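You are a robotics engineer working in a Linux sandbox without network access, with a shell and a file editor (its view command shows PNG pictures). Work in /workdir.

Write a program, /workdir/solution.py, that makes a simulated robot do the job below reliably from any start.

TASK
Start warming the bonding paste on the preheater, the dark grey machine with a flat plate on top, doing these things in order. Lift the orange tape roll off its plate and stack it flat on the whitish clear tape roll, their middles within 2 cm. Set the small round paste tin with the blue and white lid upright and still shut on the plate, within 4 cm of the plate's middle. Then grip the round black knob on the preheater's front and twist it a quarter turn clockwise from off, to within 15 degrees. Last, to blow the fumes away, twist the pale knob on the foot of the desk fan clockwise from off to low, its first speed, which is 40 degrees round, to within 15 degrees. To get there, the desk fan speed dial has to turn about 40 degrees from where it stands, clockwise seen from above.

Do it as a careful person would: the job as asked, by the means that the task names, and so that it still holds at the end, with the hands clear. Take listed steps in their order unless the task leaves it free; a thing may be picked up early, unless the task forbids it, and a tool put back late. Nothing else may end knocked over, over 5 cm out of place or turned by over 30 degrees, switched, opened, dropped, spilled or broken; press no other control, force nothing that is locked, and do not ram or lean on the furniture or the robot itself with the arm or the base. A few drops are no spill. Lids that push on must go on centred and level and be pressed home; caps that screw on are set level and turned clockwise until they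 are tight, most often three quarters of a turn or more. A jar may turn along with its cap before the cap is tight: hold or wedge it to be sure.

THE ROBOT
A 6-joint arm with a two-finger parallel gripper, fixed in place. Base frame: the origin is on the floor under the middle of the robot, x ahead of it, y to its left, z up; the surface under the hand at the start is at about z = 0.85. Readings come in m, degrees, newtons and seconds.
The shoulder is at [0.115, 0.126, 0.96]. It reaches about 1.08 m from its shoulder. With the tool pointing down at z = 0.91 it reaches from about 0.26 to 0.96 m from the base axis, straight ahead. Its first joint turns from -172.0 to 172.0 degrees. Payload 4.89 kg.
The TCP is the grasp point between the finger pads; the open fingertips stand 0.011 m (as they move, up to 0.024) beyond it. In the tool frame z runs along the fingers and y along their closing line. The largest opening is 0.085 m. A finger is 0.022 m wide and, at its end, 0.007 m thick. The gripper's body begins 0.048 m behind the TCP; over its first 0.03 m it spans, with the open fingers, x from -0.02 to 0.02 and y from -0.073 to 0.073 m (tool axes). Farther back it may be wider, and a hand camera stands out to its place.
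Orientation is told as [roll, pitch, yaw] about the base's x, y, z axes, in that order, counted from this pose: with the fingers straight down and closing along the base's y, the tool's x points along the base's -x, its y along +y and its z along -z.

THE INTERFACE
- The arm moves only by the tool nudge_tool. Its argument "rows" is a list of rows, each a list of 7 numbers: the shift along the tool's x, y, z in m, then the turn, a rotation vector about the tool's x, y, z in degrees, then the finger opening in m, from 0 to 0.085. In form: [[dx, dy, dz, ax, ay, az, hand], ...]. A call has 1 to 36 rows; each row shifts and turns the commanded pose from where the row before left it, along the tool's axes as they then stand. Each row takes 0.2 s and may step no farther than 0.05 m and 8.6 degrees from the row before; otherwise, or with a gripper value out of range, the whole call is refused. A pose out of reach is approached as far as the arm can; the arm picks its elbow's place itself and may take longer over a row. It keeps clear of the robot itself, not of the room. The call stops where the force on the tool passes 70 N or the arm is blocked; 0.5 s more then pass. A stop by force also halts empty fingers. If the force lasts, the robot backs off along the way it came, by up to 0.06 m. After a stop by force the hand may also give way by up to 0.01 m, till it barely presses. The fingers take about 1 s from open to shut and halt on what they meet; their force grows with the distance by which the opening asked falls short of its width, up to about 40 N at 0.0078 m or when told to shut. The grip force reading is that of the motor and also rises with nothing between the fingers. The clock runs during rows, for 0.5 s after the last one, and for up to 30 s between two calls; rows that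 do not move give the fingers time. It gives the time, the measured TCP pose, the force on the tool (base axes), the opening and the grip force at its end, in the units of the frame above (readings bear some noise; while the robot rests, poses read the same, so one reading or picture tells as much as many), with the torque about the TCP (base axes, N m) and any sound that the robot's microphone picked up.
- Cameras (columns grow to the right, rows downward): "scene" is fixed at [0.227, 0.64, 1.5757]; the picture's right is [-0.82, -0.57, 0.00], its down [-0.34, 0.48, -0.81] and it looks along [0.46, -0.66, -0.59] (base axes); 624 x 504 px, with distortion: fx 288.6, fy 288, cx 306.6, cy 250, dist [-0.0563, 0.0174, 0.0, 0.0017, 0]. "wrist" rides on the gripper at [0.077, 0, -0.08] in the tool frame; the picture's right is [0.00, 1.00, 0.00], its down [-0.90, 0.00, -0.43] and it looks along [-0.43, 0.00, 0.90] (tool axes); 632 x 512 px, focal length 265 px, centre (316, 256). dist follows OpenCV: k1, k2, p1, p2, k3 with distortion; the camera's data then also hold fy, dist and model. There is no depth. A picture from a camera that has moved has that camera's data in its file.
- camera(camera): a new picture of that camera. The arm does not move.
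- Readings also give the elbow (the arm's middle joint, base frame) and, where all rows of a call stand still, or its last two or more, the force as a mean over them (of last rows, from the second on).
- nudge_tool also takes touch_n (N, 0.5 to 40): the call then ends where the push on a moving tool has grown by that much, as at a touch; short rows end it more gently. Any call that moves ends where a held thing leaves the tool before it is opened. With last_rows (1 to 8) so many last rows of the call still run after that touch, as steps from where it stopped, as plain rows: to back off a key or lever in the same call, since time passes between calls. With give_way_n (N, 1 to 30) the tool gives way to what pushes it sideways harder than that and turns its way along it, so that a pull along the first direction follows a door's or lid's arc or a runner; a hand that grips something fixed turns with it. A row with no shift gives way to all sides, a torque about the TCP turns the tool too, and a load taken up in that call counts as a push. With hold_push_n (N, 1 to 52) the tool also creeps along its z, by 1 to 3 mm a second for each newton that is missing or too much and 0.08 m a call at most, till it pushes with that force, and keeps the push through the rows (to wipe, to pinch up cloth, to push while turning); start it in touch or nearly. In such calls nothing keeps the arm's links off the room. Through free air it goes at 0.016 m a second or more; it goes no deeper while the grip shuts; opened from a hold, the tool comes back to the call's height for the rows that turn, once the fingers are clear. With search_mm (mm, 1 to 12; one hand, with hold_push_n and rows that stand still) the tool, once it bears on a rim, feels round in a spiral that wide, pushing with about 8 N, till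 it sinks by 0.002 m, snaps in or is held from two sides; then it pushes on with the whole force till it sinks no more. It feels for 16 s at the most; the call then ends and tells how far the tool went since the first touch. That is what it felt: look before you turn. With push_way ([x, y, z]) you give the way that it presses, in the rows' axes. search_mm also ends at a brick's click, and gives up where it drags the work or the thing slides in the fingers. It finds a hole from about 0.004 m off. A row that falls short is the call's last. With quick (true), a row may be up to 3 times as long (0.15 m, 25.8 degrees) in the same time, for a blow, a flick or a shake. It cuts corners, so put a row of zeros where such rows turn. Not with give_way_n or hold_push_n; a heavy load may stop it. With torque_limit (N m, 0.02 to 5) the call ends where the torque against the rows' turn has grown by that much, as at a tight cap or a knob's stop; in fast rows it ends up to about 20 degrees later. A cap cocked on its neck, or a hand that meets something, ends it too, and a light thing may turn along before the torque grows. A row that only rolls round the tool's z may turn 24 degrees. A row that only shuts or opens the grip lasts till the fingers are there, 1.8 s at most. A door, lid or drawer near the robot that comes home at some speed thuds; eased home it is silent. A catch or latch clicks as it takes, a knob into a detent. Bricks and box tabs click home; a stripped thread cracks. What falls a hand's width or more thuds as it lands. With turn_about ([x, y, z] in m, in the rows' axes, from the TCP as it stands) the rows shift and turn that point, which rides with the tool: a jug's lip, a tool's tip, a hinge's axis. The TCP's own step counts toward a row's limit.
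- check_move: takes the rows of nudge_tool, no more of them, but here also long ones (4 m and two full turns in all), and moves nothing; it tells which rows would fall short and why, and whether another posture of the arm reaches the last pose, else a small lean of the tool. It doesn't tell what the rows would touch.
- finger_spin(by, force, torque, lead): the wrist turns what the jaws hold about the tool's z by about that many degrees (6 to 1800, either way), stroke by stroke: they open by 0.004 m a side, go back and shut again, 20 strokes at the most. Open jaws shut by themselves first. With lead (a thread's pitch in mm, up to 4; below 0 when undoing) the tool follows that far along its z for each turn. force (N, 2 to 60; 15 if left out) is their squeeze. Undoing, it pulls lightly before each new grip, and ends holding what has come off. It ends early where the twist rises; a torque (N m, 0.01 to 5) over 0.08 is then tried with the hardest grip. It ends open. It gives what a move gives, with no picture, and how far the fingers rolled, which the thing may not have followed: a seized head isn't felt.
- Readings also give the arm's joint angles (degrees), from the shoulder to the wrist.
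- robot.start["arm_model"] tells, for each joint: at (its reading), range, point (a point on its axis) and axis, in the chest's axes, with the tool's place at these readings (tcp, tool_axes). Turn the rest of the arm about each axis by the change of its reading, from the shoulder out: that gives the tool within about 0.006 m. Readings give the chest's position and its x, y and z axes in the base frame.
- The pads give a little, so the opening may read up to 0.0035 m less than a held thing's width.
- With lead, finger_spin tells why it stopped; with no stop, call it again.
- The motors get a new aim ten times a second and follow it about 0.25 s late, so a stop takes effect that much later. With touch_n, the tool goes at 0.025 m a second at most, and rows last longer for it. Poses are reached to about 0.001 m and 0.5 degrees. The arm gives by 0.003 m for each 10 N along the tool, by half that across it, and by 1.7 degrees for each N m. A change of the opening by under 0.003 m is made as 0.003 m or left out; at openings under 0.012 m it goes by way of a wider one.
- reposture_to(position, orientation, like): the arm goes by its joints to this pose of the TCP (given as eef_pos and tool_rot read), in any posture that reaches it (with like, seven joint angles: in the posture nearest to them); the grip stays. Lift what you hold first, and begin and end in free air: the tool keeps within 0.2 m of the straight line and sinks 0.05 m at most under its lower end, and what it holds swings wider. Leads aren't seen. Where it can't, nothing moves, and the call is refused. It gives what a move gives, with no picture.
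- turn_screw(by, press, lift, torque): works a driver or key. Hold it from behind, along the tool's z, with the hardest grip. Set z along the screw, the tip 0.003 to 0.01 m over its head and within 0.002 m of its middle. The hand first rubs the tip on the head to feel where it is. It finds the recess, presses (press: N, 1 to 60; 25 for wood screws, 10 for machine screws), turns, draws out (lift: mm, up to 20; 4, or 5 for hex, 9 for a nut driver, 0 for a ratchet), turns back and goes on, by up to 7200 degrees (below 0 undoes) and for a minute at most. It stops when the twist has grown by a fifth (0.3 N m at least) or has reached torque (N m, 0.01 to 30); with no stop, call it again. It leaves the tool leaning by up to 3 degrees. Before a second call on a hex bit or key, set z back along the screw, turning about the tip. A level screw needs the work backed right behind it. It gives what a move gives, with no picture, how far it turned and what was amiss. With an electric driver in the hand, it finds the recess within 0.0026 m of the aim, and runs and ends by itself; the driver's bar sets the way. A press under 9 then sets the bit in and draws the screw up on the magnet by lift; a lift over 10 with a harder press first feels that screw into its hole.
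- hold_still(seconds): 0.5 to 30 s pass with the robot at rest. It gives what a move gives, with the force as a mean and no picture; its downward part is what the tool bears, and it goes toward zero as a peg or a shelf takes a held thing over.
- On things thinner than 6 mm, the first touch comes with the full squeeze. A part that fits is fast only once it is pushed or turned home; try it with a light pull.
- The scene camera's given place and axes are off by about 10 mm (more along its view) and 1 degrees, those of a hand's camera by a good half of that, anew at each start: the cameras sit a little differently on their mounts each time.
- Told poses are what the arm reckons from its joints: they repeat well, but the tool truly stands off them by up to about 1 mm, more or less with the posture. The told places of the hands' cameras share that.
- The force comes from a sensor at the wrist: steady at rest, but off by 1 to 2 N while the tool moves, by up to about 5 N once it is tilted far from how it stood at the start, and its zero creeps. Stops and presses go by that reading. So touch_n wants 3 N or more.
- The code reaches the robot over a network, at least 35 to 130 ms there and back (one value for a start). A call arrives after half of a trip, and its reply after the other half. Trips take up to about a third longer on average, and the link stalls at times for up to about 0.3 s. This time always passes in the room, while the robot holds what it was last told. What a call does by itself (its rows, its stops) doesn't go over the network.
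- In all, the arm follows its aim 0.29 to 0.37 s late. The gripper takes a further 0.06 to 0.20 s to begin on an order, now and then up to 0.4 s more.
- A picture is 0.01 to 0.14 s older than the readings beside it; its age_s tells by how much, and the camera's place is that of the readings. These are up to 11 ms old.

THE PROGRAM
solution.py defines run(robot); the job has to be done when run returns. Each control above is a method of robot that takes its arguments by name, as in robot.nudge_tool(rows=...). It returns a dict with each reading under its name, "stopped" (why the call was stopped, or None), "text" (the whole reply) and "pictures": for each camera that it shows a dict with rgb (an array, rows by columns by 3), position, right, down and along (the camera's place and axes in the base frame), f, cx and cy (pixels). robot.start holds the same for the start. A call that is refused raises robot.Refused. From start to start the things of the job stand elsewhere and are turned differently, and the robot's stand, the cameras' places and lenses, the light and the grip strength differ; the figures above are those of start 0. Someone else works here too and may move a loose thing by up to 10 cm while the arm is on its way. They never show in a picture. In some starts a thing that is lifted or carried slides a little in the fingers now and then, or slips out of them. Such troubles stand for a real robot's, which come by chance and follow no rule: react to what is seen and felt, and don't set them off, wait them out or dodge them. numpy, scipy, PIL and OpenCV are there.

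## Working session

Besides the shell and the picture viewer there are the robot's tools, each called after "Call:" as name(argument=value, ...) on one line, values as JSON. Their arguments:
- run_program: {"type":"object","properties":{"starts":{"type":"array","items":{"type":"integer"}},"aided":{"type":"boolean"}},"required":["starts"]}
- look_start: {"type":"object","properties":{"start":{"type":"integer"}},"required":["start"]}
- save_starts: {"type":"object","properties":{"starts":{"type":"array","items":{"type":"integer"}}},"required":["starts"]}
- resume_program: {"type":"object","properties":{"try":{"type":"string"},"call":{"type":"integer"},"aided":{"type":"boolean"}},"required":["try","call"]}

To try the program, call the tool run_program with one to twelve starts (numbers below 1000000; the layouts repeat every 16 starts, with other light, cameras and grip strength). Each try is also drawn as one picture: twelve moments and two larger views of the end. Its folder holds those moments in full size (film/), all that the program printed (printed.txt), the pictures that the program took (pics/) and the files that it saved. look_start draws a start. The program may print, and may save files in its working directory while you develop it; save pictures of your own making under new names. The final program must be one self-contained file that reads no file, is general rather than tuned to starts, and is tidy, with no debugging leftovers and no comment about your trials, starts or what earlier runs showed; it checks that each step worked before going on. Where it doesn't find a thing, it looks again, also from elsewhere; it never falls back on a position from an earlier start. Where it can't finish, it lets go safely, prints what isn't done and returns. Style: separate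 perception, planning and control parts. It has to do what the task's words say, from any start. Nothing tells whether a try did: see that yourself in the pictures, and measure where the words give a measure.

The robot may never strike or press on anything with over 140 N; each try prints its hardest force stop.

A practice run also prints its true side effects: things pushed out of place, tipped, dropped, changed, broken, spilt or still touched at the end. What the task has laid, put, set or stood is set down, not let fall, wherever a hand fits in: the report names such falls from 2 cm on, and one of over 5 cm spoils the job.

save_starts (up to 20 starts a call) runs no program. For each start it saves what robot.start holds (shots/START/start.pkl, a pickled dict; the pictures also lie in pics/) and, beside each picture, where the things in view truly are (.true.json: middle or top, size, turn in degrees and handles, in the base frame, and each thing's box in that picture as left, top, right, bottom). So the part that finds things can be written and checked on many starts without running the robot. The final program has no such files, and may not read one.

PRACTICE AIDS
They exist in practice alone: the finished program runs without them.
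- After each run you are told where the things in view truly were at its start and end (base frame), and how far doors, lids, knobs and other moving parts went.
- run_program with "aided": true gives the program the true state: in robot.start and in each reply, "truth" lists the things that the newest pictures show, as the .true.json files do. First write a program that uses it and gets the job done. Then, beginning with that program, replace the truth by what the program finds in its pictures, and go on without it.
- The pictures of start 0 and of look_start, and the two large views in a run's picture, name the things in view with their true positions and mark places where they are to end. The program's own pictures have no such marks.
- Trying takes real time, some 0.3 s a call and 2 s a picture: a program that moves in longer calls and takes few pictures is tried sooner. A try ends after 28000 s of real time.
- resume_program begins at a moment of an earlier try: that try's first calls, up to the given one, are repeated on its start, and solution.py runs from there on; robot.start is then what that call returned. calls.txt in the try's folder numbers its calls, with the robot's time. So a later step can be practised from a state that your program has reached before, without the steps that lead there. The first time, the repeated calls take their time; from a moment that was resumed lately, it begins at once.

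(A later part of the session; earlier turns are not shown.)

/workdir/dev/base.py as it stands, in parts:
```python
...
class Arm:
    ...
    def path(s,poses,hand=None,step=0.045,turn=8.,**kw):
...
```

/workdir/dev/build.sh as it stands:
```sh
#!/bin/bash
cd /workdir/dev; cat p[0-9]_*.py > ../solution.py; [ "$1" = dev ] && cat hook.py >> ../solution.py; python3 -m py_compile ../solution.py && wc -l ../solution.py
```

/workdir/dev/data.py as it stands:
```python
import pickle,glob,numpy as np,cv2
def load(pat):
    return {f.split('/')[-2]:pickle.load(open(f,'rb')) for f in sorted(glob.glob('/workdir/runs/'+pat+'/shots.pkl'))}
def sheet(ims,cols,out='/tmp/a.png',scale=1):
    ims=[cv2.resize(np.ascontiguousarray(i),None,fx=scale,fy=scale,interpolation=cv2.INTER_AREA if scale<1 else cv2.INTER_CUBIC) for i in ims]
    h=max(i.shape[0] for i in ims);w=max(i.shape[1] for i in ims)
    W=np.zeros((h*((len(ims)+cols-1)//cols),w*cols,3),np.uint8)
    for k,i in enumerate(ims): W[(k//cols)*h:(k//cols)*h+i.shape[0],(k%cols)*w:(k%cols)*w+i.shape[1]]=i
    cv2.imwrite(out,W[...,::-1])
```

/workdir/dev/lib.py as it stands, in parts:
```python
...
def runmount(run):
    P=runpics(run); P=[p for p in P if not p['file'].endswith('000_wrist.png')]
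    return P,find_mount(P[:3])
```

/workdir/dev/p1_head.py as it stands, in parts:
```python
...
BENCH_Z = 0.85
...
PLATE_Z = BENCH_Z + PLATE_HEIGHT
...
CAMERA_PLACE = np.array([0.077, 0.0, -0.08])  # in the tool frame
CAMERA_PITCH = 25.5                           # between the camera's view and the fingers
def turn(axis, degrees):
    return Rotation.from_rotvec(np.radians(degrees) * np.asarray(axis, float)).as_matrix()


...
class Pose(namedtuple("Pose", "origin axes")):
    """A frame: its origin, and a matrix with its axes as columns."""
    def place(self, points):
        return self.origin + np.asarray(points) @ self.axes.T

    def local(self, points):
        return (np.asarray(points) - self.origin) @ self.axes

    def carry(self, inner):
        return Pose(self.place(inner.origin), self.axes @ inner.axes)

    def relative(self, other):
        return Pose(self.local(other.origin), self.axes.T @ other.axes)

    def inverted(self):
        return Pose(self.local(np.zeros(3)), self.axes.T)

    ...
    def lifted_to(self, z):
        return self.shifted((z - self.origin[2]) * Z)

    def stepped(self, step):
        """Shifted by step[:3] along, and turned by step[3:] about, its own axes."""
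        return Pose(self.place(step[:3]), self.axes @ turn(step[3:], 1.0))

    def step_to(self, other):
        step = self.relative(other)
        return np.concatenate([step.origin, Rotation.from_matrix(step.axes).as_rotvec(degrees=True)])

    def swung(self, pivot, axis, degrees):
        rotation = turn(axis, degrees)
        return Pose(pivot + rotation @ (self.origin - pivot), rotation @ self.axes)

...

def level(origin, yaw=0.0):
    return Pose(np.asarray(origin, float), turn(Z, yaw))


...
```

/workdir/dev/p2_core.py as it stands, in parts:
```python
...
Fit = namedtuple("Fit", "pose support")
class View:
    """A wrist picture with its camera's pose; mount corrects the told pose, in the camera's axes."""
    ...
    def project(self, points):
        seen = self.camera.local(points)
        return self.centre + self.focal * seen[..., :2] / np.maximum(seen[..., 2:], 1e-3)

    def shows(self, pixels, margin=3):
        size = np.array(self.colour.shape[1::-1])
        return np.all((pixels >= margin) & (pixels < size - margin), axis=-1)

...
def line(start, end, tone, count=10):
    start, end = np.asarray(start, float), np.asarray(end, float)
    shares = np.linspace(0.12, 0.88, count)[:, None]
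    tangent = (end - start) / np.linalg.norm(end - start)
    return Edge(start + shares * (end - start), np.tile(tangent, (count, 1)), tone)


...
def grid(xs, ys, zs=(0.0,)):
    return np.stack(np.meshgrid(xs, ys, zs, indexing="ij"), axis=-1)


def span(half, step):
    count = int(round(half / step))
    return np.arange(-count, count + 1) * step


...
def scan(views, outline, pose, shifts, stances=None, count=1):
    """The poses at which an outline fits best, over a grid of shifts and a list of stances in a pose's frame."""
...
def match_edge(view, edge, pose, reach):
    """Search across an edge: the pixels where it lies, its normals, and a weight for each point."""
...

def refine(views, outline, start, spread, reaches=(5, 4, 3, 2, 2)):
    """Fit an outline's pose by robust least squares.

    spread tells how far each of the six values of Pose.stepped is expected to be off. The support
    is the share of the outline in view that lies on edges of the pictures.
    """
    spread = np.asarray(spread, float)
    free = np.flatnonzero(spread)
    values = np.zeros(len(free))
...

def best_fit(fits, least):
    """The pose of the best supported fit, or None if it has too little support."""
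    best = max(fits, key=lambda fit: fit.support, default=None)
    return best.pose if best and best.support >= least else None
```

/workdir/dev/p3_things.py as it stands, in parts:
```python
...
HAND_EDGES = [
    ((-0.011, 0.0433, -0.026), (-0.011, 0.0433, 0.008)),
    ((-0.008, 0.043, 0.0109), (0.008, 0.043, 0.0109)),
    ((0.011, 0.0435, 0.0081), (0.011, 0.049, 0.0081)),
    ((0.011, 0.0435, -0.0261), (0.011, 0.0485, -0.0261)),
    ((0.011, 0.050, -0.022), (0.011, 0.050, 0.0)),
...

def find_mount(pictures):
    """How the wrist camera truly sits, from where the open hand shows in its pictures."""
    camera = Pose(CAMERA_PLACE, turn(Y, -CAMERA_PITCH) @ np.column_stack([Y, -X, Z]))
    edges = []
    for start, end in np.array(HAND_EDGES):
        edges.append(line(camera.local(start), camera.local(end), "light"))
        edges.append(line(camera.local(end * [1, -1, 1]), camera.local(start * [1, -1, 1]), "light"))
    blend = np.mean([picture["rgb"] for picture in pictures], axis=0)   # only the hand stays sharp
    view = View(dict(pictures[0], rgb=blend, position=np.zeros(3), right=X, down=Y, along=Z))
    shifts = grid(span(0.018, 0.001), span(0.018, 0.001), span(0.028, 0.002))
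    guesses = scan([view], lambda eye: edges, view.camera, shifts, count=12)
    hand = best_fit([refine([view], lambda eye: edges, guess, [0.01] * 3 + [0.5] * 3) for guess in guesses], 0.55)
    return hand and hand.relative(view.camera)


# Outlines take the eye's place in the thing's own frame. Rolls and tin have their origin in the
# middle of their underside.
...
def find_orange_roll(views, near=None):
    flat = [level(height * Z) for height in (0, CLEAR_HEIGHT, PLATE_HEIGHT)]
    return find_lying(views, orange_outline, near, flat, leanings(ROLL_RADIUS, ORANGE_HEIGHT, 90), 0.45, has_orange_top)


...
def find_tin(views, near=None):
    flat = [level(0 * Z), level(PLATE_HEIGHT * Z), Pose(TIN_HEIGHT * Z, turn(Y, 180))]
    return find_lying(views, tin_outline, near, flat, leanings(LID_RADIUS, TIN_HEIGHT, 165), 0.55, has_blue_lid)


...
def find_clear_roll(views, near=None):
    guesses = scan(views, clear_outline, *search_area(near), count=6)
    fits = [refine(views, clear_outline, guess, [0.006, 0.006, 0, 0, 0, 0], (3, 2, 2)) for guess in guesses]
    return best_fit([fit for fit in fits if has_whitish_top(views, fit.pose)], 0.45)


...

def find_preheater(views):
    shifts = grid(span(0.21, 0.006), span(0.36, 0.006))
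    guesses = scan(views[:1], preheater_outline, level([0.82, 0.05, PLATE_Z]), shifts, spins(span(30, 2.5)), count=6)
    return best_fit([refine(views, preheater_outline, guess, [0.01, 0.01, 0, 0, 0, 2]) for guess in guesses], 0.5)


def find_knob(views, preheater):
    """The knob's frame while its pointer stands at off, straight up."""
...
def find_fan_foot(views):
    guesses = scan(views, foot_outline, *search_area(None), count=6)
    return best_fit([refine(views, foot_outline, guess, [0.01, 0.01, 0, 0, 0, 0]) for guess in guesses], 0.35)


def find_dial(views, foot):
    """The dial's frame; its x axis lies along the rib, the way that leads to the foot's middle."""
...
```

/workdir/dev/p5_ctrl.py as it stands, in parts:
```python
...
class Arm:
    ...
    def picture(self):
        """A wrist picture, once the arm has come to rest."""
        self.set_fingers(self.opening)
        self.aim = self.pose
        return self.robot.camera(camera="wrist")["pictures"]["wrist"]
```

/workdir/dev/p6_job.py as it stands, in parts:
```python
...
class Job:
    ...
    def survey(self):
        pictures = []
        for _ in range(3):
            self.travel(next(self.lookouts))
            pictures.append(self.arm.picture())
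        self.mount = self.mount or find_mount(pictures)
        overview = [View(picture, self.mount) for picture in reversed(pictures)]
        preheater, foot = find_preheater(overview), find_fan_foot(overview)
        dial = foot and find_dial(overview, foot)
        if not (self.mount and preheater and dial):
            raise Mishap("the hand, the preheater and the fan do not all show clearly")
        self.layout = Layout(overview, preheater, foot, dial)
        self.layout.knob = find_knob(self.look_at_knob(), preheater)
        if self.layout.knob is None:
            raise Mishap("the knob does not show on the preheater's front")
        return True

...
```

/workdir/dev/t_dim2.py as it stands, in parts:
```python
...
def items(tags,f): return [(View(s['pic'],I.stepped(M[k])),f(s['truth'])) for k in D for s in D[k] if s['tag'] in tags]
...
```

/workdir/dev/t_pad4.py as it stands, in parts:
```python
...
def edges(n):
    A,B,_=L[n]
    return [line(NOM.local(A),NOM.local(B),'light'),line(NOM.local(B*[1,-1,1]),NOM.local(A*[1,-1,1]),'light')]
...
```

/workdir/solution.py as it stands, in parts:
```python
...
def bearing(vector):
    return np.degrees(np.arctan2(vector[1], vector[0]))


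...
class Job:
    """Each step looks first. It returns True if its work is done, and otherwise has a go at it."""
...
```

View /tmp/m4236.png

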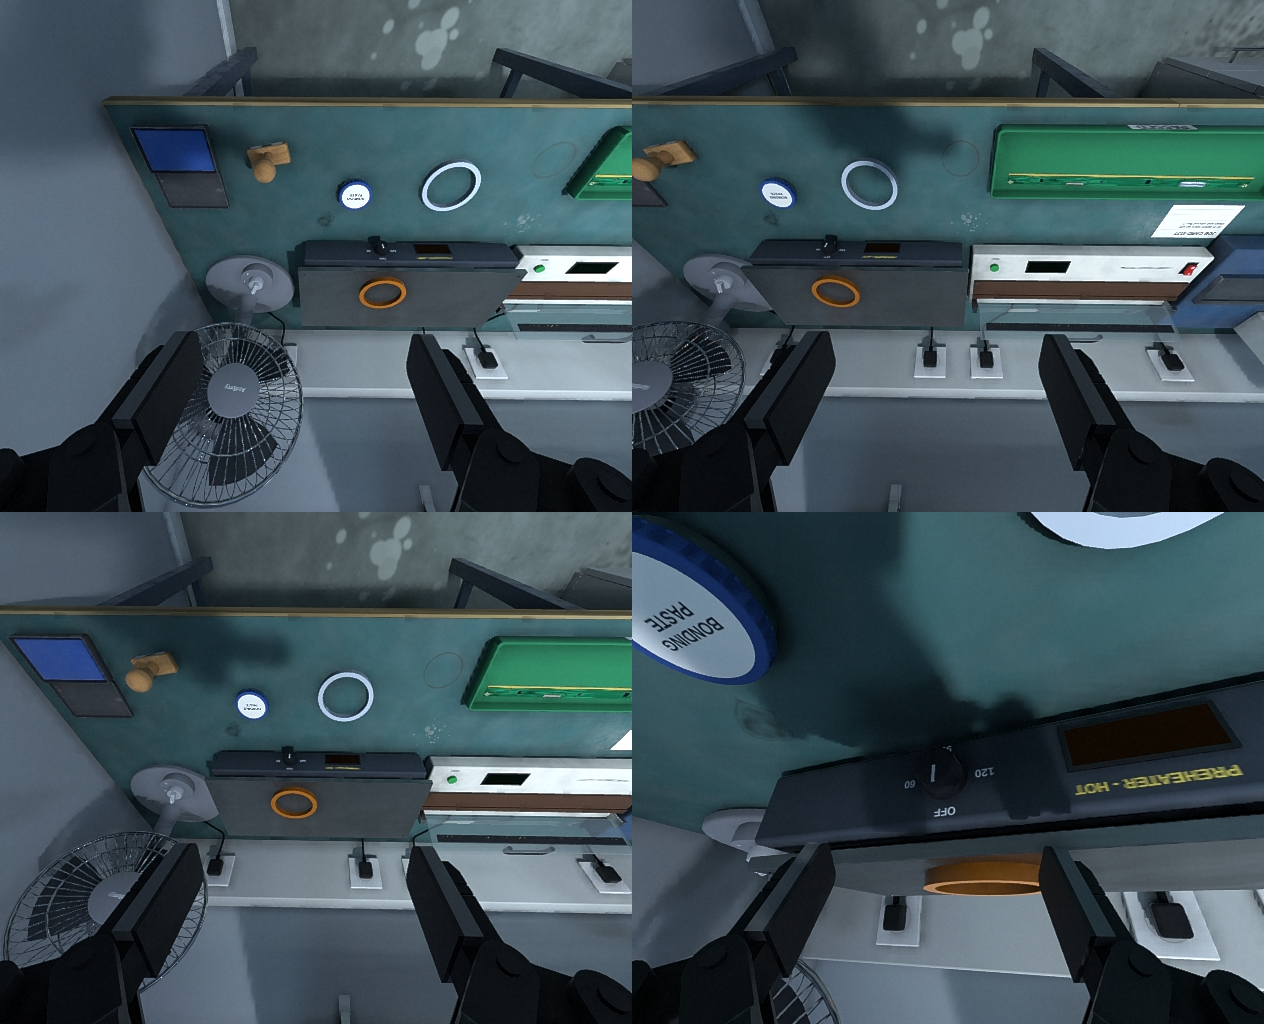

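```bash
cd /workdir/dev; cat lib.py; cat t_find.py | head -60; cat ../runs/014_start4236/pics/003_wrist.json; echo; grep -h 'fit find_preheater' ../runs/*/log.txt | awk '{print $(NF-2)}' | sort | uniq -c | tr '\n' ';'; grep -H 'fit find_preheater' ../runs/*/log.txt | awk '$(NF-2)<0.74' | cut -c1-140
```

```text
import glob
src=''.join(open(f).read() for f in sorted(glob.glob('/workdir/dev/p[0-9]_*.py')))
exec(compile(src,'joined','exec'))
from data import *
def draw(view,pic,outline,pose,crop=None,scale=3,gamma=0.7):
    im=(255*(pic['rgb']/255.)**gamma).astype(np.uint8)
    P=np.vstack([view.project(pose.place(e.points)) for e in outline(pose.local(view.camera.origin))])
    c=((P.min(0)+P.max(0))/2).astype(int); hw,hh=crop or (60,60)
    im=cv2.copyMakeBorder(im,400,400,400,400,cv2.BORDER_CONSTANT)
    c=np.clip(c,-50,700)
    sub=cv2.resize(im[c[1]-hh+400:c[1]+hh+400,c[0]-hw+400:c[0]+hw+400],None,fx=scale,fy=scale,interpolation=cv2.INTER_CUBIC)
    for p in P:
        q=(p-(c-[hw,hh])+.5)*scale-.5
        cv2.circle(sub,(int(round(q[0])),int(round(q[1]))),1,(255,0,0),-1)
    return sub[::-1,::-1]
def tool_of(s): return Pose(np.array(s['read']['eef_pos']),Rotation.from_euler('xyz',s['read']['tool_rot'],degrees=True).as_matrix()@np.diag([-1.,1,-1]))
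from scipy.optimize import least_squares
def fitdims(items,make,x0,prior=.003,reaches=(4,3,2,2)):
    """items: (view,pose); make(x,eye)->edges"""
    x=np.array(x0,float)
    for reach in reaches:
        obs=[(v,p,p.local(v.camera.origin),[match_edge(v,e,p,reach) for e in make(x,p.local(v.camera.origin))]) for v,p in items]
        def res(x):
            return np.concatenate([((v.project(p.place(e.points))-px)*nr).sum(1)*w for v,p,eye,m in obs for e,(px,nr,w) in zip(make(x,eye),m)]+[(x-x0)/prior])
        R=least_squares(res,x,loss='soft_l1',x_scale=1e-3,diff_step=1e-3); x=R.x
    return np.round(x,4), np.round([np.mean([m[i][2].mean() for *_,m in obs]) for i in range(len(obs[0][3]))],2), round(float(np.median(abs(R.fun))),2)
def mounts():
    return {k:Pose(*m) for k,m in pickle.load(open('/workdir/dev/mounts2.pkl','rb')).items()}
def at_height(p,z): return np.array([p[0],p[1],z])
import json,re
def runpics(run):
    out=[]
    for f in sorted(glob.glob('/workdir/runs/%s/pics/*wrist.png'%run)):
        p=json.load(open(f[:-4]+'.json')); p['rgb']=cv2.imread(f)[...,::-1].copy(); p['file']=f; out.append(p)
    return out
def runmount(run):
    P=runpics(run); P=[p for p in P if not p['file'].endswith('000_wrist.png')]
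    return P,find_mount(P[:3])
import lib,time,sys
from lib import *
D=load(sys.argv[1]); sel=sys.argv[2].split(',')
try: MM=mounts()
except: MM={}
log=[]
bf=lib.best_fit
def spy(fits,least):
    fits=sorted(fits,key=lambda f:-f.support)
    other=[f.support for f in fits if np.linalg.norm(f.pose.origin-fits[0].pose.origin)>.012]
    log.append((round(fits[0].support,2) if fits else None,round(other[0],2) if other else 0)); return bf(fits,least)
lib.best_fit=spy
R={}
def rep(name,k,p,t,extra=None):
    e=np.r_[(p.origin-t)*1e3,p.tilt if extra is None else extra] if p else np.full(4,np.nan)
    R.setdefault(name,[]).append((k,e,log[-1],time.time()-t0))
for k,S in D.items():
    if k not in MM: MM[k]=find_mount([s['pic'] for s in S if s['tag'] in('over','plate')]); pickle.dump({k:tuple(m) for k,m in MM.items()},open('mounts2.pkl','wb'))
    V=lambda *tags:[View(s['pic'],MM[k]) for s in S if s['tag'] in tags]
    T=lambda tag:[s for s in S if s['tag']==tag][-1]['truth']
    def c(tag,n):
        t=T(tag)
        if n=='tin': 
            l=t.get('paste tin lid'); return np.array(l['centre'])-[0,0,.015] if l else np.array(t['bonding paste tin']['centre'])-[0,0,.008]
        n={'o':'heat tape roll','c':'clear tape roll'}[n]; return np.array(t[n]['centre'])-[0,0,t[n]['size'][2]/2]
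    pre=level(T('over')['preheater plate']['top']); piv=np.array(T('fan')['desk fan speed dial']['pivot']); foot=level(at_height(piv+.064*heading(-25),.85))
    for name,f,n,tags in [('orange',find_orange_roll,'o',['over','ring','ringhover','stack','end']),('clear',find_clear_roll,'c',['over','ringcarry','ringlow']),('tin',find_tin,'tin',['over','tin','tinhover','tinplaced','end'])]:
        if name in sel:
            for tag in tags:
                t0=time.time(); t=c(tag,n); rep(name+' '+tag,k,f(V(tag),None if tag in('over','end') else t+[.02,.03,0]),t)
    if 'cover' in sel:
        t0=time.time(); t=c('stack','c'); rep('cover',k,find_clear_roll(V('stack'),t+[.01,0,0]),t)
    if 'held' in sel:
        for tag,n,o in [('ringheld','o',orange_outline),('ringcarry','o',orange_outline),('ringlow','o',orange_outline),('tinheld','tin',tin_outline),('tincarry','tin',tin_outline)]:
            t0=time.time(); t=c(tag,n); rep('held '+tag,k,find_at_hand(V(tag)[0],o,level(t+[.004,-.003,.005])),t)
    if 'plate' in sel:
        for tag in('over','plate'):
            t0=time.time(); p=find_preheater(V(tag)); rep('plate '+tag,k,p,pre.origin,p and bearing(p.axes[:,0]))
    if 'knob' in sel:
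        for tag in('plate','knobfar','knob'):
            t0=time.time(); p=find_knob(V(tag),pre.shifted([-.002,0,0])); rep('knob '+tag,k,p,T('knob')['preheater dial']['pivot'],0)
        a=read_knob(V('knobdone'),p); rep('knob read',k,p,p.origin,np.nan if a is None else a-T('knobdone')['preheater dial']['now'])
    if 'fan' in sel:
        t0=time.time(); rep('foot',k,find_fan_foot(V('over')),foot.origin)
        for tag in('over','fanfar','fan','fandone'):
            t0=time.time(); p=find_dial(V(tag),foot); rep('dial '+tag,k,p,piv-[0,0,.001],p and wrap(-bearing(p.axes[:,0])-25-T(tag)['desk fan speed dial']['now'],180))
np.set_printoptions(precision=1,suppress=True,linewidth=200)
for n,L in R.items():
    E=np.array([l[1] for l in L]); bad=[(l[0],l[1],l[2]) for l in L if not (np.abs(l[1])<5).all()]; E=E[(np.abs(E)<5).all(1)]
    print(f'{n:16s}',*(('mean',E.mean(0),'max',np.abs(E).max(0)) if len(E) else ()),'sup',min(l[2][0] or 0 for l in L),'2nd',max(l[2][1] for l in L),'t %.1f'%np.mean([l[3] for l in L]),bad or '')
{"position": [0.4599, -0.0808, 1.2695], "right": [0.0014, 1.0, 0.0041], "down": [0.7015, -0.0039, 0.7127], "along": [0.7127, 0.0019, -0.7015], "f": 265.4, "cx": 316.0, "cy": 256.0, "age_s": 0.031}
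      1 0.58;      1 0.63;      1 0.67;      1 0.71;      1 0.72;      2 0.74;      3 0.75;      3 0.76;      1 0.78;      3 0.79;      3 0.80;      2 0.81;      6 0.82;      7 0.83;      6 0.84;      5 0.85;      5 0.86;     10 0.87;      6 0.88;      5 0.89;      3 0.90;      2 0.91;      2 0.92;../runs/009_start206/log.txt:  fit find_preheater [0.8782 0.1031 0.9280 t0.0 y0.4] sup 0.63 2nd 0.45
../runs/010_start306/log.txt:  fit find_preheater [0.8740 0.1031 0.9280 t0.0 y0.1] sup 0.71 2nd 0.54
../runs/010_start309/log.txt:  fit find_preheater [0.8747 0.0558 0.9280 t0.0 y0.1] sup 0.72 2nd 0.57
../runs/010_start314/log.txt:  fit find_preheater [0.8754 0.1019 0.9280 t0.0 y-0.1] sup 0.67 2nd 0.54
../runs/014_start4236/log.txt:  fit find_preheater [0.9339 0.1008 0.9280 t0.0 y-0.1] sup 0.58 2nd 0.46
```

```bash
cd /workdir/dev; cat > t_mount.py <<'E'
import sys,lib
from lib import *
np.set_printoptions(precision=2,suppress=True,linewidth=200)
def hand_edges():
    camera = Pose(CAMERA_PLACE, turn(Y, -CAMERA_PITCH) @ np.column_stack([Y, -X, Z])); E=[]
    for s,e in np.array(HAND_EDGES):
        E+= [line(camera.local(s), camera.local(e), "light"), line(camera.local(e * [1, -1, 1]), camera.local(s * [1, -1, 1]), "light")]
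    return E
I=level(np.zeros(3))
def ba(P,mount,things,usehand=True,focal=False):
    # things: (pic indices, outline, pose, free)
    V=[View(p,mount) for p in P]; told=[View(p).camera for p in P]; f0=V[0].focal.copy()
    H=View(dict(P[0],rgb=np.mean([p['rgb'] for p in P[:3]],0),position=np.zeros(3),right=X,down=Y,along=Z)); HE=hand_edges()
    x=np.r_[I.step_to(mount)*[1e3,1e3,1e3,1,1,1],0,np.zeros(3*len(things))]
    def setx(x):
        m=I.stepped(x[:6]/[1e3,1e3,1e3,1,1,1])
        for v,t in zip(V+[H],told+[I]): v.camera=t.carry(m); v.focal=f0*(1+focal*x[6]/100)
        return [t[2].stepped([x[7+3*k]/1e3,x[8+3*k]/1e3,0,0,0,x[9+3*k]]) for k,t in enumerate(things)]
    for reach in (5,4,3,2,2):
        ps=setx(x); M=[(V[i],k,e,*match_edge(V[i],e,ps[k],reach)) for k,t in enumerate(things) for i in t[0] for e in t[1](ps[k].local(V[i].camera.origin))]
        if usehand: M+=[(H,-1,e,*match_edge(H,e,I,reach)) for e in HE]
        def res(x):
            ps=setx(x)+[I]
            return np.concatenate([((v.project(ps[k].place(e.points))-px)*n).sum(1)*w for v,k,e,px,n,w in M]+[x[6:]/10,x[:3]/10,x[3:6]/2])
        R=least_squares(res,x,loss='cauchy',f_scale=.4*reach,diff_step=1e-3,max_nfev=8); x=R.x
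    return x,np.median(abs(R.fun)),setx(x)
if __name__=='__main__':
  for run in sys.argv[1:]:
    P,m=runmount(run); P=P[:9]; V=[View(p,m) for p in P]
    pre=find_preheater(V[:3][::-1]); o=find_orange_roll(V[5:7],find_orange_roll(V[:3]).origin); c=find_clear_roll(V[7:9],find_clear_roll(V[:3]).origin); t=find_tin(V[:3])
    th=[((0,1,2),preheater_outline,pre),((0,1,2,5,6),orange_outline,level(o.origin).lifted_to(PLATE_Z)),((0,1,2,7,8),clear_outline,c),((0,1,2),tin_outline,level(t.origin).lifted_to(BENCH_Z))]
    print(run,'hand',I.step_to(m)*[1e3,1e3,1e3,1,1,1],'f',P[0]['f'])
    for uh,fo in((0,0),(1,0),(0,1),(1,1)):
        x,r,ps=ba(P,m,th,uh,fo); print('   ',uh,fo,x[:7],'%.2f'%r,ps[0].origin*1e3)
E
python3 t_mount.py 014_start4236 009_start206 010_start314 013_start1608 014_start2013
```

```text
014_start4236 hand [ 5.6  -8.52  6.26 -0.41 -0.56 -0.58] f 265.4
    0 0 [ 5.2  -6.49  8.14  0.48 -0.25 -0.76 -0.  ] 0.33 [925.79 103.95 928.  ]
    1 0 [ 4.86 -7.23  5.89  0.47 -0.25 -0.76  0.  ] 0.37 [925.1  103.94 928.  ]
    0 1 [ 5.14 -6.38  9.33  0.5  -0.24 -0.76 -0.26] 0.34 [925.76 104.06 928.  ]
    1 1 [ 4.87 -7.29  5.49  0.45 -0.26 -0.76  0.37] 0.35 [925.07 103.48 928.  ]
009_start206 hand [ 0.47  0.09 -2.01  0.33 -0.02 -0.11] f 265.4Traceback (most recent call last):
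  File "/workdir/dev/t_mount.py", line 34, in <module>
    x,r,ps=ba(P,m,th,uh,fo); print('   ',uh,fo,x[:7],'%.2f'%r,ps[0].origin*1e3)
           ~~^^^^^^^^^^^^^^
  File "/workdir/dev/t_mount.py", line 20, in ba
    ps=setx(x); M=[(V[i],k,e,*match_edge(V[i],e,ps[k],reach)) for k,t in enumerate(things) for i in t[0] for e in t[1](ps[k].local(V[i].camera.origin))]
  File "/workdir/dev/t_mount.py", line 18, in setx
    return [t[2].stepped([x[7+3*k]/1e3,x[8+3*k]/1e3,0,0,0,x[9+3*k]]) for k,t in enumerate(things)]
            ^^^^^^^^^^^^
AttributeError: 'NoneType' object has no attribute 'stepped'
```

```bash
cd /workdir/dev; mkdir -p old2; cp p[0-9]_*.py old2/; python3 - <<'E'
def sub(f,a,b):
    s=open(f).read(); assert s.count(a)==1,(f,a,s.count(a)); open(f,'w').write(s.replace(a,b))
s=open('p2_core.py').read()
i=s.index('def refine('); j=s.index('def best_fit(')
s=s[:i]+'''def adjust(sights, spread, reaches):
    """Robust least squares: the values at which outlines fit their pictures best, and their support.

    sights gives a list of (view, outline, pose) for any values, and spread tells how far from zero
    each value is expected to be. The support is the share of the outlines in view that lies on edges.
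    """
    scales = np.diag(spread)[np.flatnonzero(spread)]
    free = np.zeros(len(scales))

    def misses(free):
        poses = [pose for _, _, pose in sights(free @ scales)]
        return np.concatenate([((view.project(poses[k].place(edge.points)) - pixels) * normals).sum(axis=1)
                               for k, view, edge, pixels, normals, _ in matches])

    for reach in reaches:
        matches = [(k, view, edge, *match_edge(view, edge, pose, reach))
                   for k, (view, outline, pose) in enumerate(sights(free @ scales))
                   for edge in outline(pose.local(view.camera.origin))]
        strength = np.concatenate([match[-1] for match in matches])
        miss = misses(free)
        slope = np.column_stack([(misses(free + 1e-3 * unit) - miss) / 1e-3 for unit in np.eye(len(free))])
        change = np.zeros(len(free))
        for _ in range(4):
            weight = strength / (1 + ((miss + slope @ change) / (0.5 * reach)) ** 2) ** 2
            change = -np.linalg.solve(slope.T @ (weight[:, None] * slope) + np.eye(len(free)),
                                      slope.T @ (weight * miss) + free)
        free = free + change
    in_view = sum(view.shows(pixels).sum() for _, view, _, pixels, _, _ in matches)
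    on_edges = strength[np.abs(misses(free)) < 1.2].sum()
    return free @ scales, float(on_edges / max(in_view, 0.6 * len(strength)))


def refine(views, outline, start, spread, reaches=(5, 4, 3, 2, 2)):
    """Fit an outline's pose; spread tells how far each of the six values of Pose.stepped may be off."""
    def sights(step):
        return list(product(views, [outline], [start.stepped(step)]))

    step, support = adjust(sights, spread, reaches)
    return Fit(start.stepped(step), support)


'''+s[j:]
open('p2_core.py','w').write(s)
E
cat > t_mount2.py <<'E'
import sys,lib,os
from lib import *
from t_mount import hand_edges,I
np.set_printoptions(precision=1,suppress=True,linewidth=200)
HE=hand_edges()
def truth(n):
    T={}
    for d in glob.glob('/workdir/shots/*'):
        if int(os.path.basename(d))%16==n%16:
            for f in glob.glob(d+'/pics/*.true.json'):
                for t in json.load(open(f))['things']: T[t['name']]=t
    return T
def joint(P,m,things,hand=True):
    V=[View(p,m) for p in P]; H=View(dict(P[0],rgb=np.mean([p['rgb'] for p in P],0),position=np.zeros(3),right=X,down=Y,along=Z),m)
    def sights(x):
        back=I.stepped(x[:6]).inverted()
        S=[(v,o,p.stepped(x[6+6*k:12+6*k])) for k,(o,p) in enumerate(things) for v in V]+[(H,lambda e:HE,I)]
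        return [(v,o,v.camera.carry(back).carry(v.camera.relative(p))) for v,o,p in S]
    x,s=adjust(sights,[.005]*3+[1]*3+[.02,.02,0,0,0,2]*len(things),(5,4,3,2,2))
    return m.stepped(x[:6])
log=[]; bf=lib.best_fit
def spy(fits,least): log.append(max([f.support for f in fits],default=0)); return bf(fits,least)
lib.best_fit=spy
R={}
runs=sorted(os.path.basename(r) for pat in sys.argv[1:] for r in glob.glob('/workdir/runs/'+pat))
for run in runs:
    T=truth(int(run.split('start')[1])); P,m0=runmount(run); V=[View(p,m0) for p in P[:3]][::-1]
    pre=find_preheater(V); foot=find_fan_foot(V); dial=find_dial(V,foot); c0=find_clear_roll(V)
    piv=np.array(T['desk fan speed dial']['pivot']); ct=np.array(T['clear tape roll']['centre'])
    for name,m in [('hand',m0),('pre',joint(P[:3],m0,[(preheater_outline,pre)])),('pre+foot',joint(P[:3],m0,[(preheater_outline,pre),(foot_outline,foot)])),('pre+clear',joint(P[:3],m0,[(preheater_outline,pre),(clear_outline,c0)])),('clear',joint(P[:3],m0,[(clear_outline,c0)]))]:
        V=[View(p,m) for p in P[:9]]
        a=refine(V[:3],preheater_outline,pre,[.01,.01,0,0,0,2]); b=refine(V[:3],foot_outline,foot,[.01,.01,0,0,0,0]); d=find_dial(V[:3],b.pose); c=refine(V[7:9],clear_outline,c0,[.006,.006,0,0,0,0])
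        k=find_knob(V[3:5],a.pose)
        R.setdefault(name,[]).append(np.r_[a.support*100,b.support*100,c.support*100,1e3*(a.pose.origin-T['preheater plate']['top'])[:2],1e3*(d.origin-piv)[:2] if d else [99,99],1e3*(c.pose.origin-ct)[:2],1e3*(k.origin-T['preheater dial']['pivot']) if k else [99]*3])
pickle.dump((runs,R),open('/tmp/mount2.pkl','wb'))
print('sup pre foot clear | pre xy | dial xy | clear xy | knob xyz')
for n,L in R.items():
    L=np.array(L); print(n,len(L)); print('  mean',L.mean(0)); print('  std ',L.std(0)); print('  min ',L.min(0)); print('  max ',L.max(0))
E
time python3 t_mount2.py '010_*' '013_*' '014_*'
```

```text
sup pre foot clear | pre xy | dial xy | clear xy | knob xyz
hand 36
  mean [82.5 70.3 85.4 -1.9 -0.9  0.4 -1.  -0.4 -0.2  0.1 -0.1 -0. ]
  std  [6.8 8.5 9.1 2.7 1.3 2.7 1.7 0.8 0.5 1.4 0.7 0.7]
  min  [56.9 45.1 54.  -7.1 -4.  -4.7 -6.3 -2.3 -1.8 -1.8 -1.8 -2.4]
  max  [90.4 80.5 97.   3.9  2.8  8.2  2.8  1.2  0.7  5.5  1.   1.1]
pre 36
  mean [87.1 72.4 87.1 -2.  -1.3 -0.1 -1.4 -0.4 -0.3  0.3 -0.2 -0.1]
  std  [3.2 5.5 7.7 1.3 1.  0.9 1.1 0.6 0.5 1.3 0.7 0.7]
  min  [78.3 55.6 68.9 -5.4 -4.3 -2.3 -4.6 -1.8 -1.9 -3.3 -2.1 -2.5]
  max  [91.9 79.9 96.4  0.6  1.   1.6  1.   1.3  0.6  4.1  1.2  1.9]
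pre+foot 36
  mean [83.9 75.8 88.3 -4.   0.1 -1.4  0.9 -0.8  0.  -0.1  0.1 -0.1]
  std  [5.  3.  6.4 1.4 1.  1.2 1.  0.6 0.5 1.5 0.8 0.8]
  min  [70.3 68.8 75.7 -7.1 -2.  -4.  -0.9 -2.1 -1.4 -4.2 -1.6 -2.1]
  max  [93.5 80.8 96.3 -1.4  2.3  1.5  3.4  0.3  0.9  3.5  1.7  2. ]
pre+clear 36
  mean [87.  73.1 87.9 -2.5 -1.2 -0.4 -1.2 -0.6 -0.3  0.3 -0.2 -0.2]
  std  [3.3 5.  7.2 1.3 0.9 1.1 0.9 0.6 0.5 1.3 0.7 0.8]
  min  [76.7 60.8 73.1 -5.5 -2.7 -2.5 -2.6 -2.  -1.8 -2.3 -1.9 -2.3]
  max  [94.  81.4 96.4 -0.3  0.9  1.4  1.   0.5  0.5  3.5  1.3  1.1]
clear 36
  mean [82.8 73.2 88.1 -4.  -1.1 -1.7 -0.6 -0.9 -0.2  0.3 -0.2 -0.4]
  std  [7.2 6.2 6.3 2.3 1.  2.2 1.2 0.8 0.6 1.3 0.7 0.8]
  min  [ 61.9  50.2  74.7 -10.6  -2.9  -8.5  -2.9  -3.1  -1.9  -2.5  -1.6  -2.3]
  max  [93.5 80.2 96.3  0.5  1.1  4.   2.1  0.5  0.7  4.2  1.5  0.9]
real	4m14.634s
user	4m12.798s
sys	0m1.099s
```

```bash
cd /workdir/dev; python3 - <<'E'
def sub(f,a,b):
    s=open(f).read(); assert s.count(a)==1,(f,a,s.count(a)); open(f,'w').write(s.replace(a,b))
s=open('p3_things.py').read()
i=s.index('def find_mount('); j=s.index('# Outlines take the eye')
s=s[:i]+'''def hand_outline(eye):
    """The hand's origin and axes are those that the camera is told to have."""
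    camera = Pose(CAMERA_PLACE, turn(Y, -CAMERA_PITCH) @ np.column_stack([Y, -X, Z]))
    edges = []
    for start, end in np.array(HAND_EDGES):
        edges.append(line(camera.local(start), camera.local(end), "light"))
        edges.append(line(camera.local(end * [1, -1, 1]), camera.local(start * [1, -1, 1]), "light"))
    return edges


def hand_view(pictures, mount=None):
    """The pictures blended, so that only the hand stays sharp."""
    blend = np.mean([picture["rgb"] for picture in pictures], axis=0)
    return View(dict(pictures[0], rgb=blend, position=np.zeros(3), right=X, down=Y, along=Z), mount)


def find_mount(pictures):
    """How the wrist camera truly sits, from pictures that show the open hand and the preheater."""
    views = [hand_view(pictures)]
    shifts = grid(span(0.018, 0.001), span(0.018, 0.001), span(0.028, 0.002))
    guesses = scan(views, hand_outline, HOME, shifts, count=12)
    hand = best_fit([refine(views, hand_outline, guess, [0.01] * 3 + [0.5] * 3) for guess in guesses], 0.55)
    return hand and settle_mount(pictures, hand.inverted())


def settle_mount(pictures, rough):
    """The hand alone leaves the camera's turn in doubt: fit it together with the preheater."""
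    views = [View(picture, rough) for picture in pictures]
    hand, preheater = hand_view(pictures, rough), find_preheater(views, least=0.25)

    def sights(values):
        undone = HOME.stepped(values[:6]).inverted()
        seen = [(hand, hand_outline, HOME), *product(views, [preheater_outline], [preheater.stepped(values[6:])])]
        return [(view, outline, view.camera.carry(undone).carry(view.camera.relative(pose)))
                for view, outline, pose in seen]

    spread = [0.005] * 3 + [1] * 3 + [0.02, 0.02, 0, 0, 0, 2]
    return preheater and rough.stepped(adjust(sights, spread, (6, 5, 4, 3, 2, 2))[0][:6])


'''+s[j:]
open('p3_things.py','w').write(s)
sub('p3_things.py','def find_preheater(views):','def find_preheater(views, least=0.5):')
sub('p3_things.py','''[0.01, 0.01, 0, 0, 0, 2]) for guess in guesses], 0.5)''','''[0.01, 0.01, 0, 0, 0, 2]) for guess in guesses], least)''')
sub('p1_head.py','''def level(origin, yaw=0.0):''','''HOME = Pose(np.zeros(3), np.eye(3))


def level(origin, yaw=0.0):''')
sub('p6_job.py','''            pictures.append(self.arm.picture())
        self.mount = self.mount or find_mount(pictures)
        overview = [View(picture, self.mount) for picture in reversed(pictures)]
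''','''            pictures.insert(0, self.arm.picture())
        self.mount = find_mount(pictures)
        overview = [View(picture, self.mount) for picture in pictures]
''')
sub('lib.py','find_mount(P[:3])','find_mount(P[:3][::-1])')
E
grep -n "level(0 \* Z)\|level(np.zeros(3)" p[0-9]_*.py
cat > t_mount3.py <<'E'
import sys,lib,os,time
from lib import *
np.set_printoptions(precision=2,suppress=True,linewidth=200)
rng=np.random.default_rng(int(sys.argv[1]))
pivot=np.mean([e.points.mean(0) for e in hand_outline(None)],0)
log=[]; bf=lib.best_fit
def spy(fits,least): log.append(max([f.support for f in fits],default=0)); return bf(fits,least)
lib.best_fit=spy
for run in sorted(os.path.basename(r) for pat in sys.argv[2:] for r in glob.glob('/workdir/runs/'+pat)):
    t0=time.time(); P,m=runmount(run); t1=time.time()-t0; P=P[:3][::-1]; out=[]
    find_preheater([View(p,m) for p in P]); s0=log[-1]
    for pitch in (-2,2):
        r=m.swung(pivot,X,pitch).swung(pivot,Y,rng.uniform(-1,1)).swung(pivot,Z,rng.uniform(-.5,.5))
        n=settle_mount(P,r); s1=log[-1]
        if n is None: out.append('NONE %.2f'%s1); continue
        find_preheater([View(p,n) for p in P]); out.append('%.2f->%.2f err %.2f'%(s1,log[-1],np.linalg.norm(m.step_to(n)[3:])))
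    print(run,'%.1fs %.2f |'%(t1,s0),' | '.join(out),flush=True)
E
(python3 t_mount3.py 1 '013_*' > /tmp/a.txt &  python3 t_mount3.py 2 '014_*' > /tmp/b.txt; wait); cat /tmp/a.txt /tmp/b.txt
```

```text
p1_head.py:126:    return [level(np.zeros(3), yaw) for yaw in yaws]
p3_things.py:167:    flat = [level(0 * Z), level(PLATE_HEIGHT * Z), Pose(TIN_HEIGHT * Z, turn(Y, 180))]
p4_plan.py:148:    stances = [Pose(on_edge * Z, turn(Y, tilt)) for tilt in (90, -90)] if on_edge else [level(0 * Z)]
013_start1600 1.9s 0.84 | 0.54->0.84 err 0.02 | 0.52->0.55 err 1.07
013_start1601 1.7s 0.91 | 0.54->0.91 err 0.05 | 0.52->0.90 err 0.02
013_start1602 1.5s 0.88 | 0.41->0.77 err 0.42 | 0.50->0.88 err 0.05
013_start1603 1.3s 0.85 | 0.46->0.78 err 0.27 | 0.54->0.85 err 0.03
013_start1604 1.5s 0.87 | 0.51->0.88 err 0.05 | 0.51->0.87 err 0.17
013_start1605 1.5s 0.90 | 0.41->0.90 err 0.27 | 0.50->0.50 err 1.94
013_start1606 1.8s 0.85 | 0.53->0.85 err 0.02 | 0.58->0.55 err 1.36
013_start1607 1.8s 0.87 | 0.47->0.90 err 0.08 | 0.48->0.54 err 1.51
013_start1608 1.3s 0.86 | 0.41->0.86 err 0.02 | 0.48->0.86 err 0.02
013_start1609 1.4s 0.88 | 0.42->0.88 err 0.05 | 0.48->0.51 err 1.67
013_start1610 1.4s 0.88 | 0.50->0.89 err 0.02 | 0.43->0.60 err 2.76
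013_start1611 1.7s 0.87 | 0.54->0.86 err 0.05 | 0.58->0.87 err 0.09
014_start2012 1.6s 0.90 | 0.55->0.89 err 0.05 | 0.57->0.63 err 2.32
014_start2013 1.4s 0.86 | 0.47->0.81 err 0.34 | 0.45->0.87 err 0.03
014_start2014 1.8s 0.91 | 0.48->0.90 err 0.03 | 0.47->0.92 err 0.14
014_start2015 1.4s 0.87 | 0.49->0.87 err 0.04 | 0.49->0.68 err 0.87
014_start3116 1.5s 0.92 | 0.48->0.91 err 0.07 | 0.55->0.66 err 2.88
014_start3117 1.3s 0.88 | 0.52->0.87 err 0.03 | 0.48->0.83 err 0.30
014_start3118 1.2s 0.85 | 0.38->0.86 err 0.05 | 0.39->0.51 err 2.60
014_start3119 1.2s 0.89 | 0.40->0.87 err 0.13 | 0.46->0.90 err 0.04
014_start4230 1.7s 0.88 | 0.51->0.88 err 0.03 | 0.54->0.55 err 1.18
014_start4233 1.3s 0.88 | 0.40->0.89 err 0.04 | 0.52->0.53 err 1.45
014_start4236 1.8s 0.92 | 0.46->0.91 err 0.08 | 0.50->0.93 err 0.25
014_start4239 1.6s 0.88 | 0.55->0.88 err 0.02 | 0.55->0.77 err 0.62
```

```bash
cd /workdir/dev; python3 - <<'E'
def sub(f,a,b):
    s=open(f).read(); assert s.count(a)==1,(f,a,s.count(a)); open(f,'w').write(s.replace(a,b))
s=open('p3_things.py').read()
i=s.index('def settle_mount('); j=s.index('# Outlines take the eye')
s=s[:i]+'''def settle_mount(pictures, rough):
    """The hand alone leaves the camera's pitch in doubt, so try several and let the preheater decide."""
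    finger = hand_outline(None)[0].points.mean(axis=0)
    return best_fit([fit_mount(pictures, rough.swung(finger, X, pitch)) for pitch in (-1.2, 0, 1.2)], 0.6)


def fit_mount(pictures, guess):
    """Fit the camera's mount and the preheater's pose together."""
    views = [View(picture, guess) for picture in pictures]
    hand, preheater = hand_view(pictures, guess), find_preheater(views, least=0)

    def sights(values):
        undone = HOME.stepped(values[:6]).inverted()
        seen = [(hand, hand_outline, HOME), *product(views, [preheater_outline], [preheater.stepped(values[6:])])]
        return [(view, outline, view.camera.carry(undone).carry(view.camera.relative(pose)))
                for view, outline, pose in seen]

    values, support = adjust(sights, [0.005] * 3 + [1] * 3 + [0.02, 0.02, 0, 0, 0, 2], (6, 5, 4, 3, 2, 2))
    return Fit(guess.stepped(values[:6]), support)


'''+s[j:]
open('p3_things.py','w').write(s)
sub('p3_things.py','flat = [level(0 * Z), level','flat = [HOME, level')
sub('p4_plan.py','else [level(0 * Z)]','else [HOME]')
E
(python3 t_mount3.py 1 '013_*' > /tmp/a.txt &  python3 t_mount3.py 2 '014_*' > /tmp/b.txt; wait); cat /tmp/a.txt /tmp/b.txt
```

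```text
013_start1600 2.6s 0.84 | 0.87->0.84 err 0.02 | 0.87->0.85 err 0.03
013_start1601 2.7s 0.91 | 0.94->0.91 err 0.03 | 0.93->0.89 err 0.04
013_start1602 2.5s 0.88 | 0.92->0.88 err 0.01 | 0.92->0.88 err 0.02
013_start1603 2.9s 0.85 | 0.89->0.84 err 0.04 | 0.91->0.86 err 0.02
013_start1604 2.5s 0.88 | 0.92->0.88 err 0.06 | 0.92->0.87 err 0.04
013_start1605 2.7s 0.90 | 0.94->0.90 err 0.04 | 0.94->0.90 err 0.01
013_start1606 3.5s 0.85 | 0.90->0.85 err 0.03 | 0.90->0.85 err 0.02
013_start1607 2.7s 0.88 | 0.93->0.90 err 0.05 | 0.91->0.87 err 0.05
013_start1608 3.1s 0.86 | 0.90->0.86 err 0.02 | 0.89->0.86 err 0.02
013_start1609 2.4s 0.88 | 0.92->0.88 err 0.04 | 0.91->0.88 err 0.02
013_start1610 2.4s 0.89 | 0.93->0.89 err 0.03 | 0.93->0.90 err 0.01
013_start1611 2.5s 0.86 | 0.90->0.86 err 0.02 | 0.91->0.86 err 0.01
014_start2012 2.5s 0.90 | 0.93->0.90 err 0.03 | 0.93->0.89 err 0.04
014_start2013 2.6s 0.86 | 0.91->0.86 err 0.00 | 0.91->0.87 err 0.02
014_start2014 2.8s 0.91 | 0.94->0.90 err 0.03 | 0.94->0.91 err 0.01
014_start2015 2.5s 0.87 | 0.93->0.88 err 0.03 | 0.92->0.87 err 0.05
014_start3116 2.6s 0.92 | 0.94->0.92 err 0.06 | 0.94->0.91 err 0.02
014_start3117 2.9s 0.87 | 0.92->0.88 err 0.04 | 0.91->0.87 err 0.04
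014_start3118 2.5s 0.85 | 0.91->0.87 err 0.05 | 0.91->0.86 err 0.03
014_start3119 2.4s 0.88 | 0.92->0.89 err 0.02 | 0.93->0.89 err 0.04
014_start4230 2.4s 0.88 | 0.91->0.88 err 0.03 | 0.78->0.80 err 0.26
014_start4233 2.4s 0.88 | 0.92->0.89 err 0.04 | 0.91->0.88 err 0.04
014_start4236 2.5s 0.93 | 0.95->0.91 err 0.08 | 0.94->0.93 err 0.11
014_start4239 2.6s 0.88 | 0.92->0.89 err 0.01 | 0.92->0.88 err 0.01
```

```bash
cd /workdir/dev; cat > t_mount4.py <<'E'
import sys,lib,os,time
from lib import *
exec(open('t_mount2.py').read().split('def joint')[0].split('HE=hand_edges()')[1])
np.set_printoptions(precision=1,suppress=True,linewidth=200)
log=[]; bf=lib.best_fit
def spy(fits,least): log.append(max([f.support for f in fits],default=0)); return bf(fits,least)
lib.best_fit=spy
L=[]
for run in sorted(os.path.basename(r) for pat in sys.argv[1:] for r in glob.glob('/workdir/runs/'+pat)):
    T=truth(int(run.split('start')[1])); P,m=runmount(run); s=[log[-1]]; V=[View(p,m) for p in P[:3]][::-1]
    pre=find_preheater(V); s.append(log[-1]); foot=find_fan_foot(V); s.append(log[-1]); d=foot and find_dial(V,foot); s+=log[-2:]
    if not(m and pre and d): print(run,'FAIL',s); continue
    L.append(np.r_[100*np.array(s),1e3*(pre.origin-T['preheater plate']['top'])[:2],1e3*(d.origin-T['desk fan speed dial']['pivot'])[:2],bearing(d.axes[:,0])])
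L=np.array(L); print(len(L),'sup mount pre foot body rib | pre xy | dial xy yaw'); print(L.mean(0)); print(L.min(0)); print(L.max(0))
E
(python3 t_mount4.py '008_*' '009_*' '010_*' > /tmp/a.txt 2>&1 &  python3 t_mount4.py '011_*' '012_*' '014_*' > /tmp/b.txt 2>&1; wait); cat /tmp/a.txt /tmp/b.txt
./build.sh dev; cat >> ../solution.py <<'E'

_i0=Job.__init__
def _i(self,robot):
    _i0(self,robot)
    for _ in range(3): next(self.lookouts)
Job.__init__=_i
E
```

```text
numpy/_core/fromnumeric.py:3860: RuntimeWarning: Mean of empty slice.
  return _methods._mean(a, axis=axis, dtype=dtype,
numpy/_core/_methods.py:144: RuntimeWarning: invalid value encountered in scalar divide
  ret = ret.dtype.type(ret / rcount)
Traceback (most recent call last):
  File "/workdir/dev/t_mount4.py", line 10, in <module>
    T=truth(int(run.split('start')[1])); P,m=runmount(run); s=[log[-1]]; V=[View(p,m) for p in P[:3]][::-1]
                                             ~~~~~~~~^^^^^
  File "/workdir/dev/lib.py", line 38, in runmount
    return P,find_mount(P[:3][::-1])
             ~~~~~~~~~~^^^^^^^^^^^^^
  File "joined", line 399, in find_mount
  File "joined", line 394, in hand_view
IndexError: list index out of range
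30 sup mount pre foot body rib | pre xy | dial xy yaw
[ 91.7  87.7  74.2  72.   91.1  -2.   -1.5  -0.   -1.8 -24.4]
[ 87.9  82.6  65.5  59.   86.   -4.2  -4.5  -1.9  -4.7 -25.3]
[ 94.8  92.9  80.4  77.6  94.4   2.2   1.1   4.5   0.9 -23.3]
1235 ../solution.py
```

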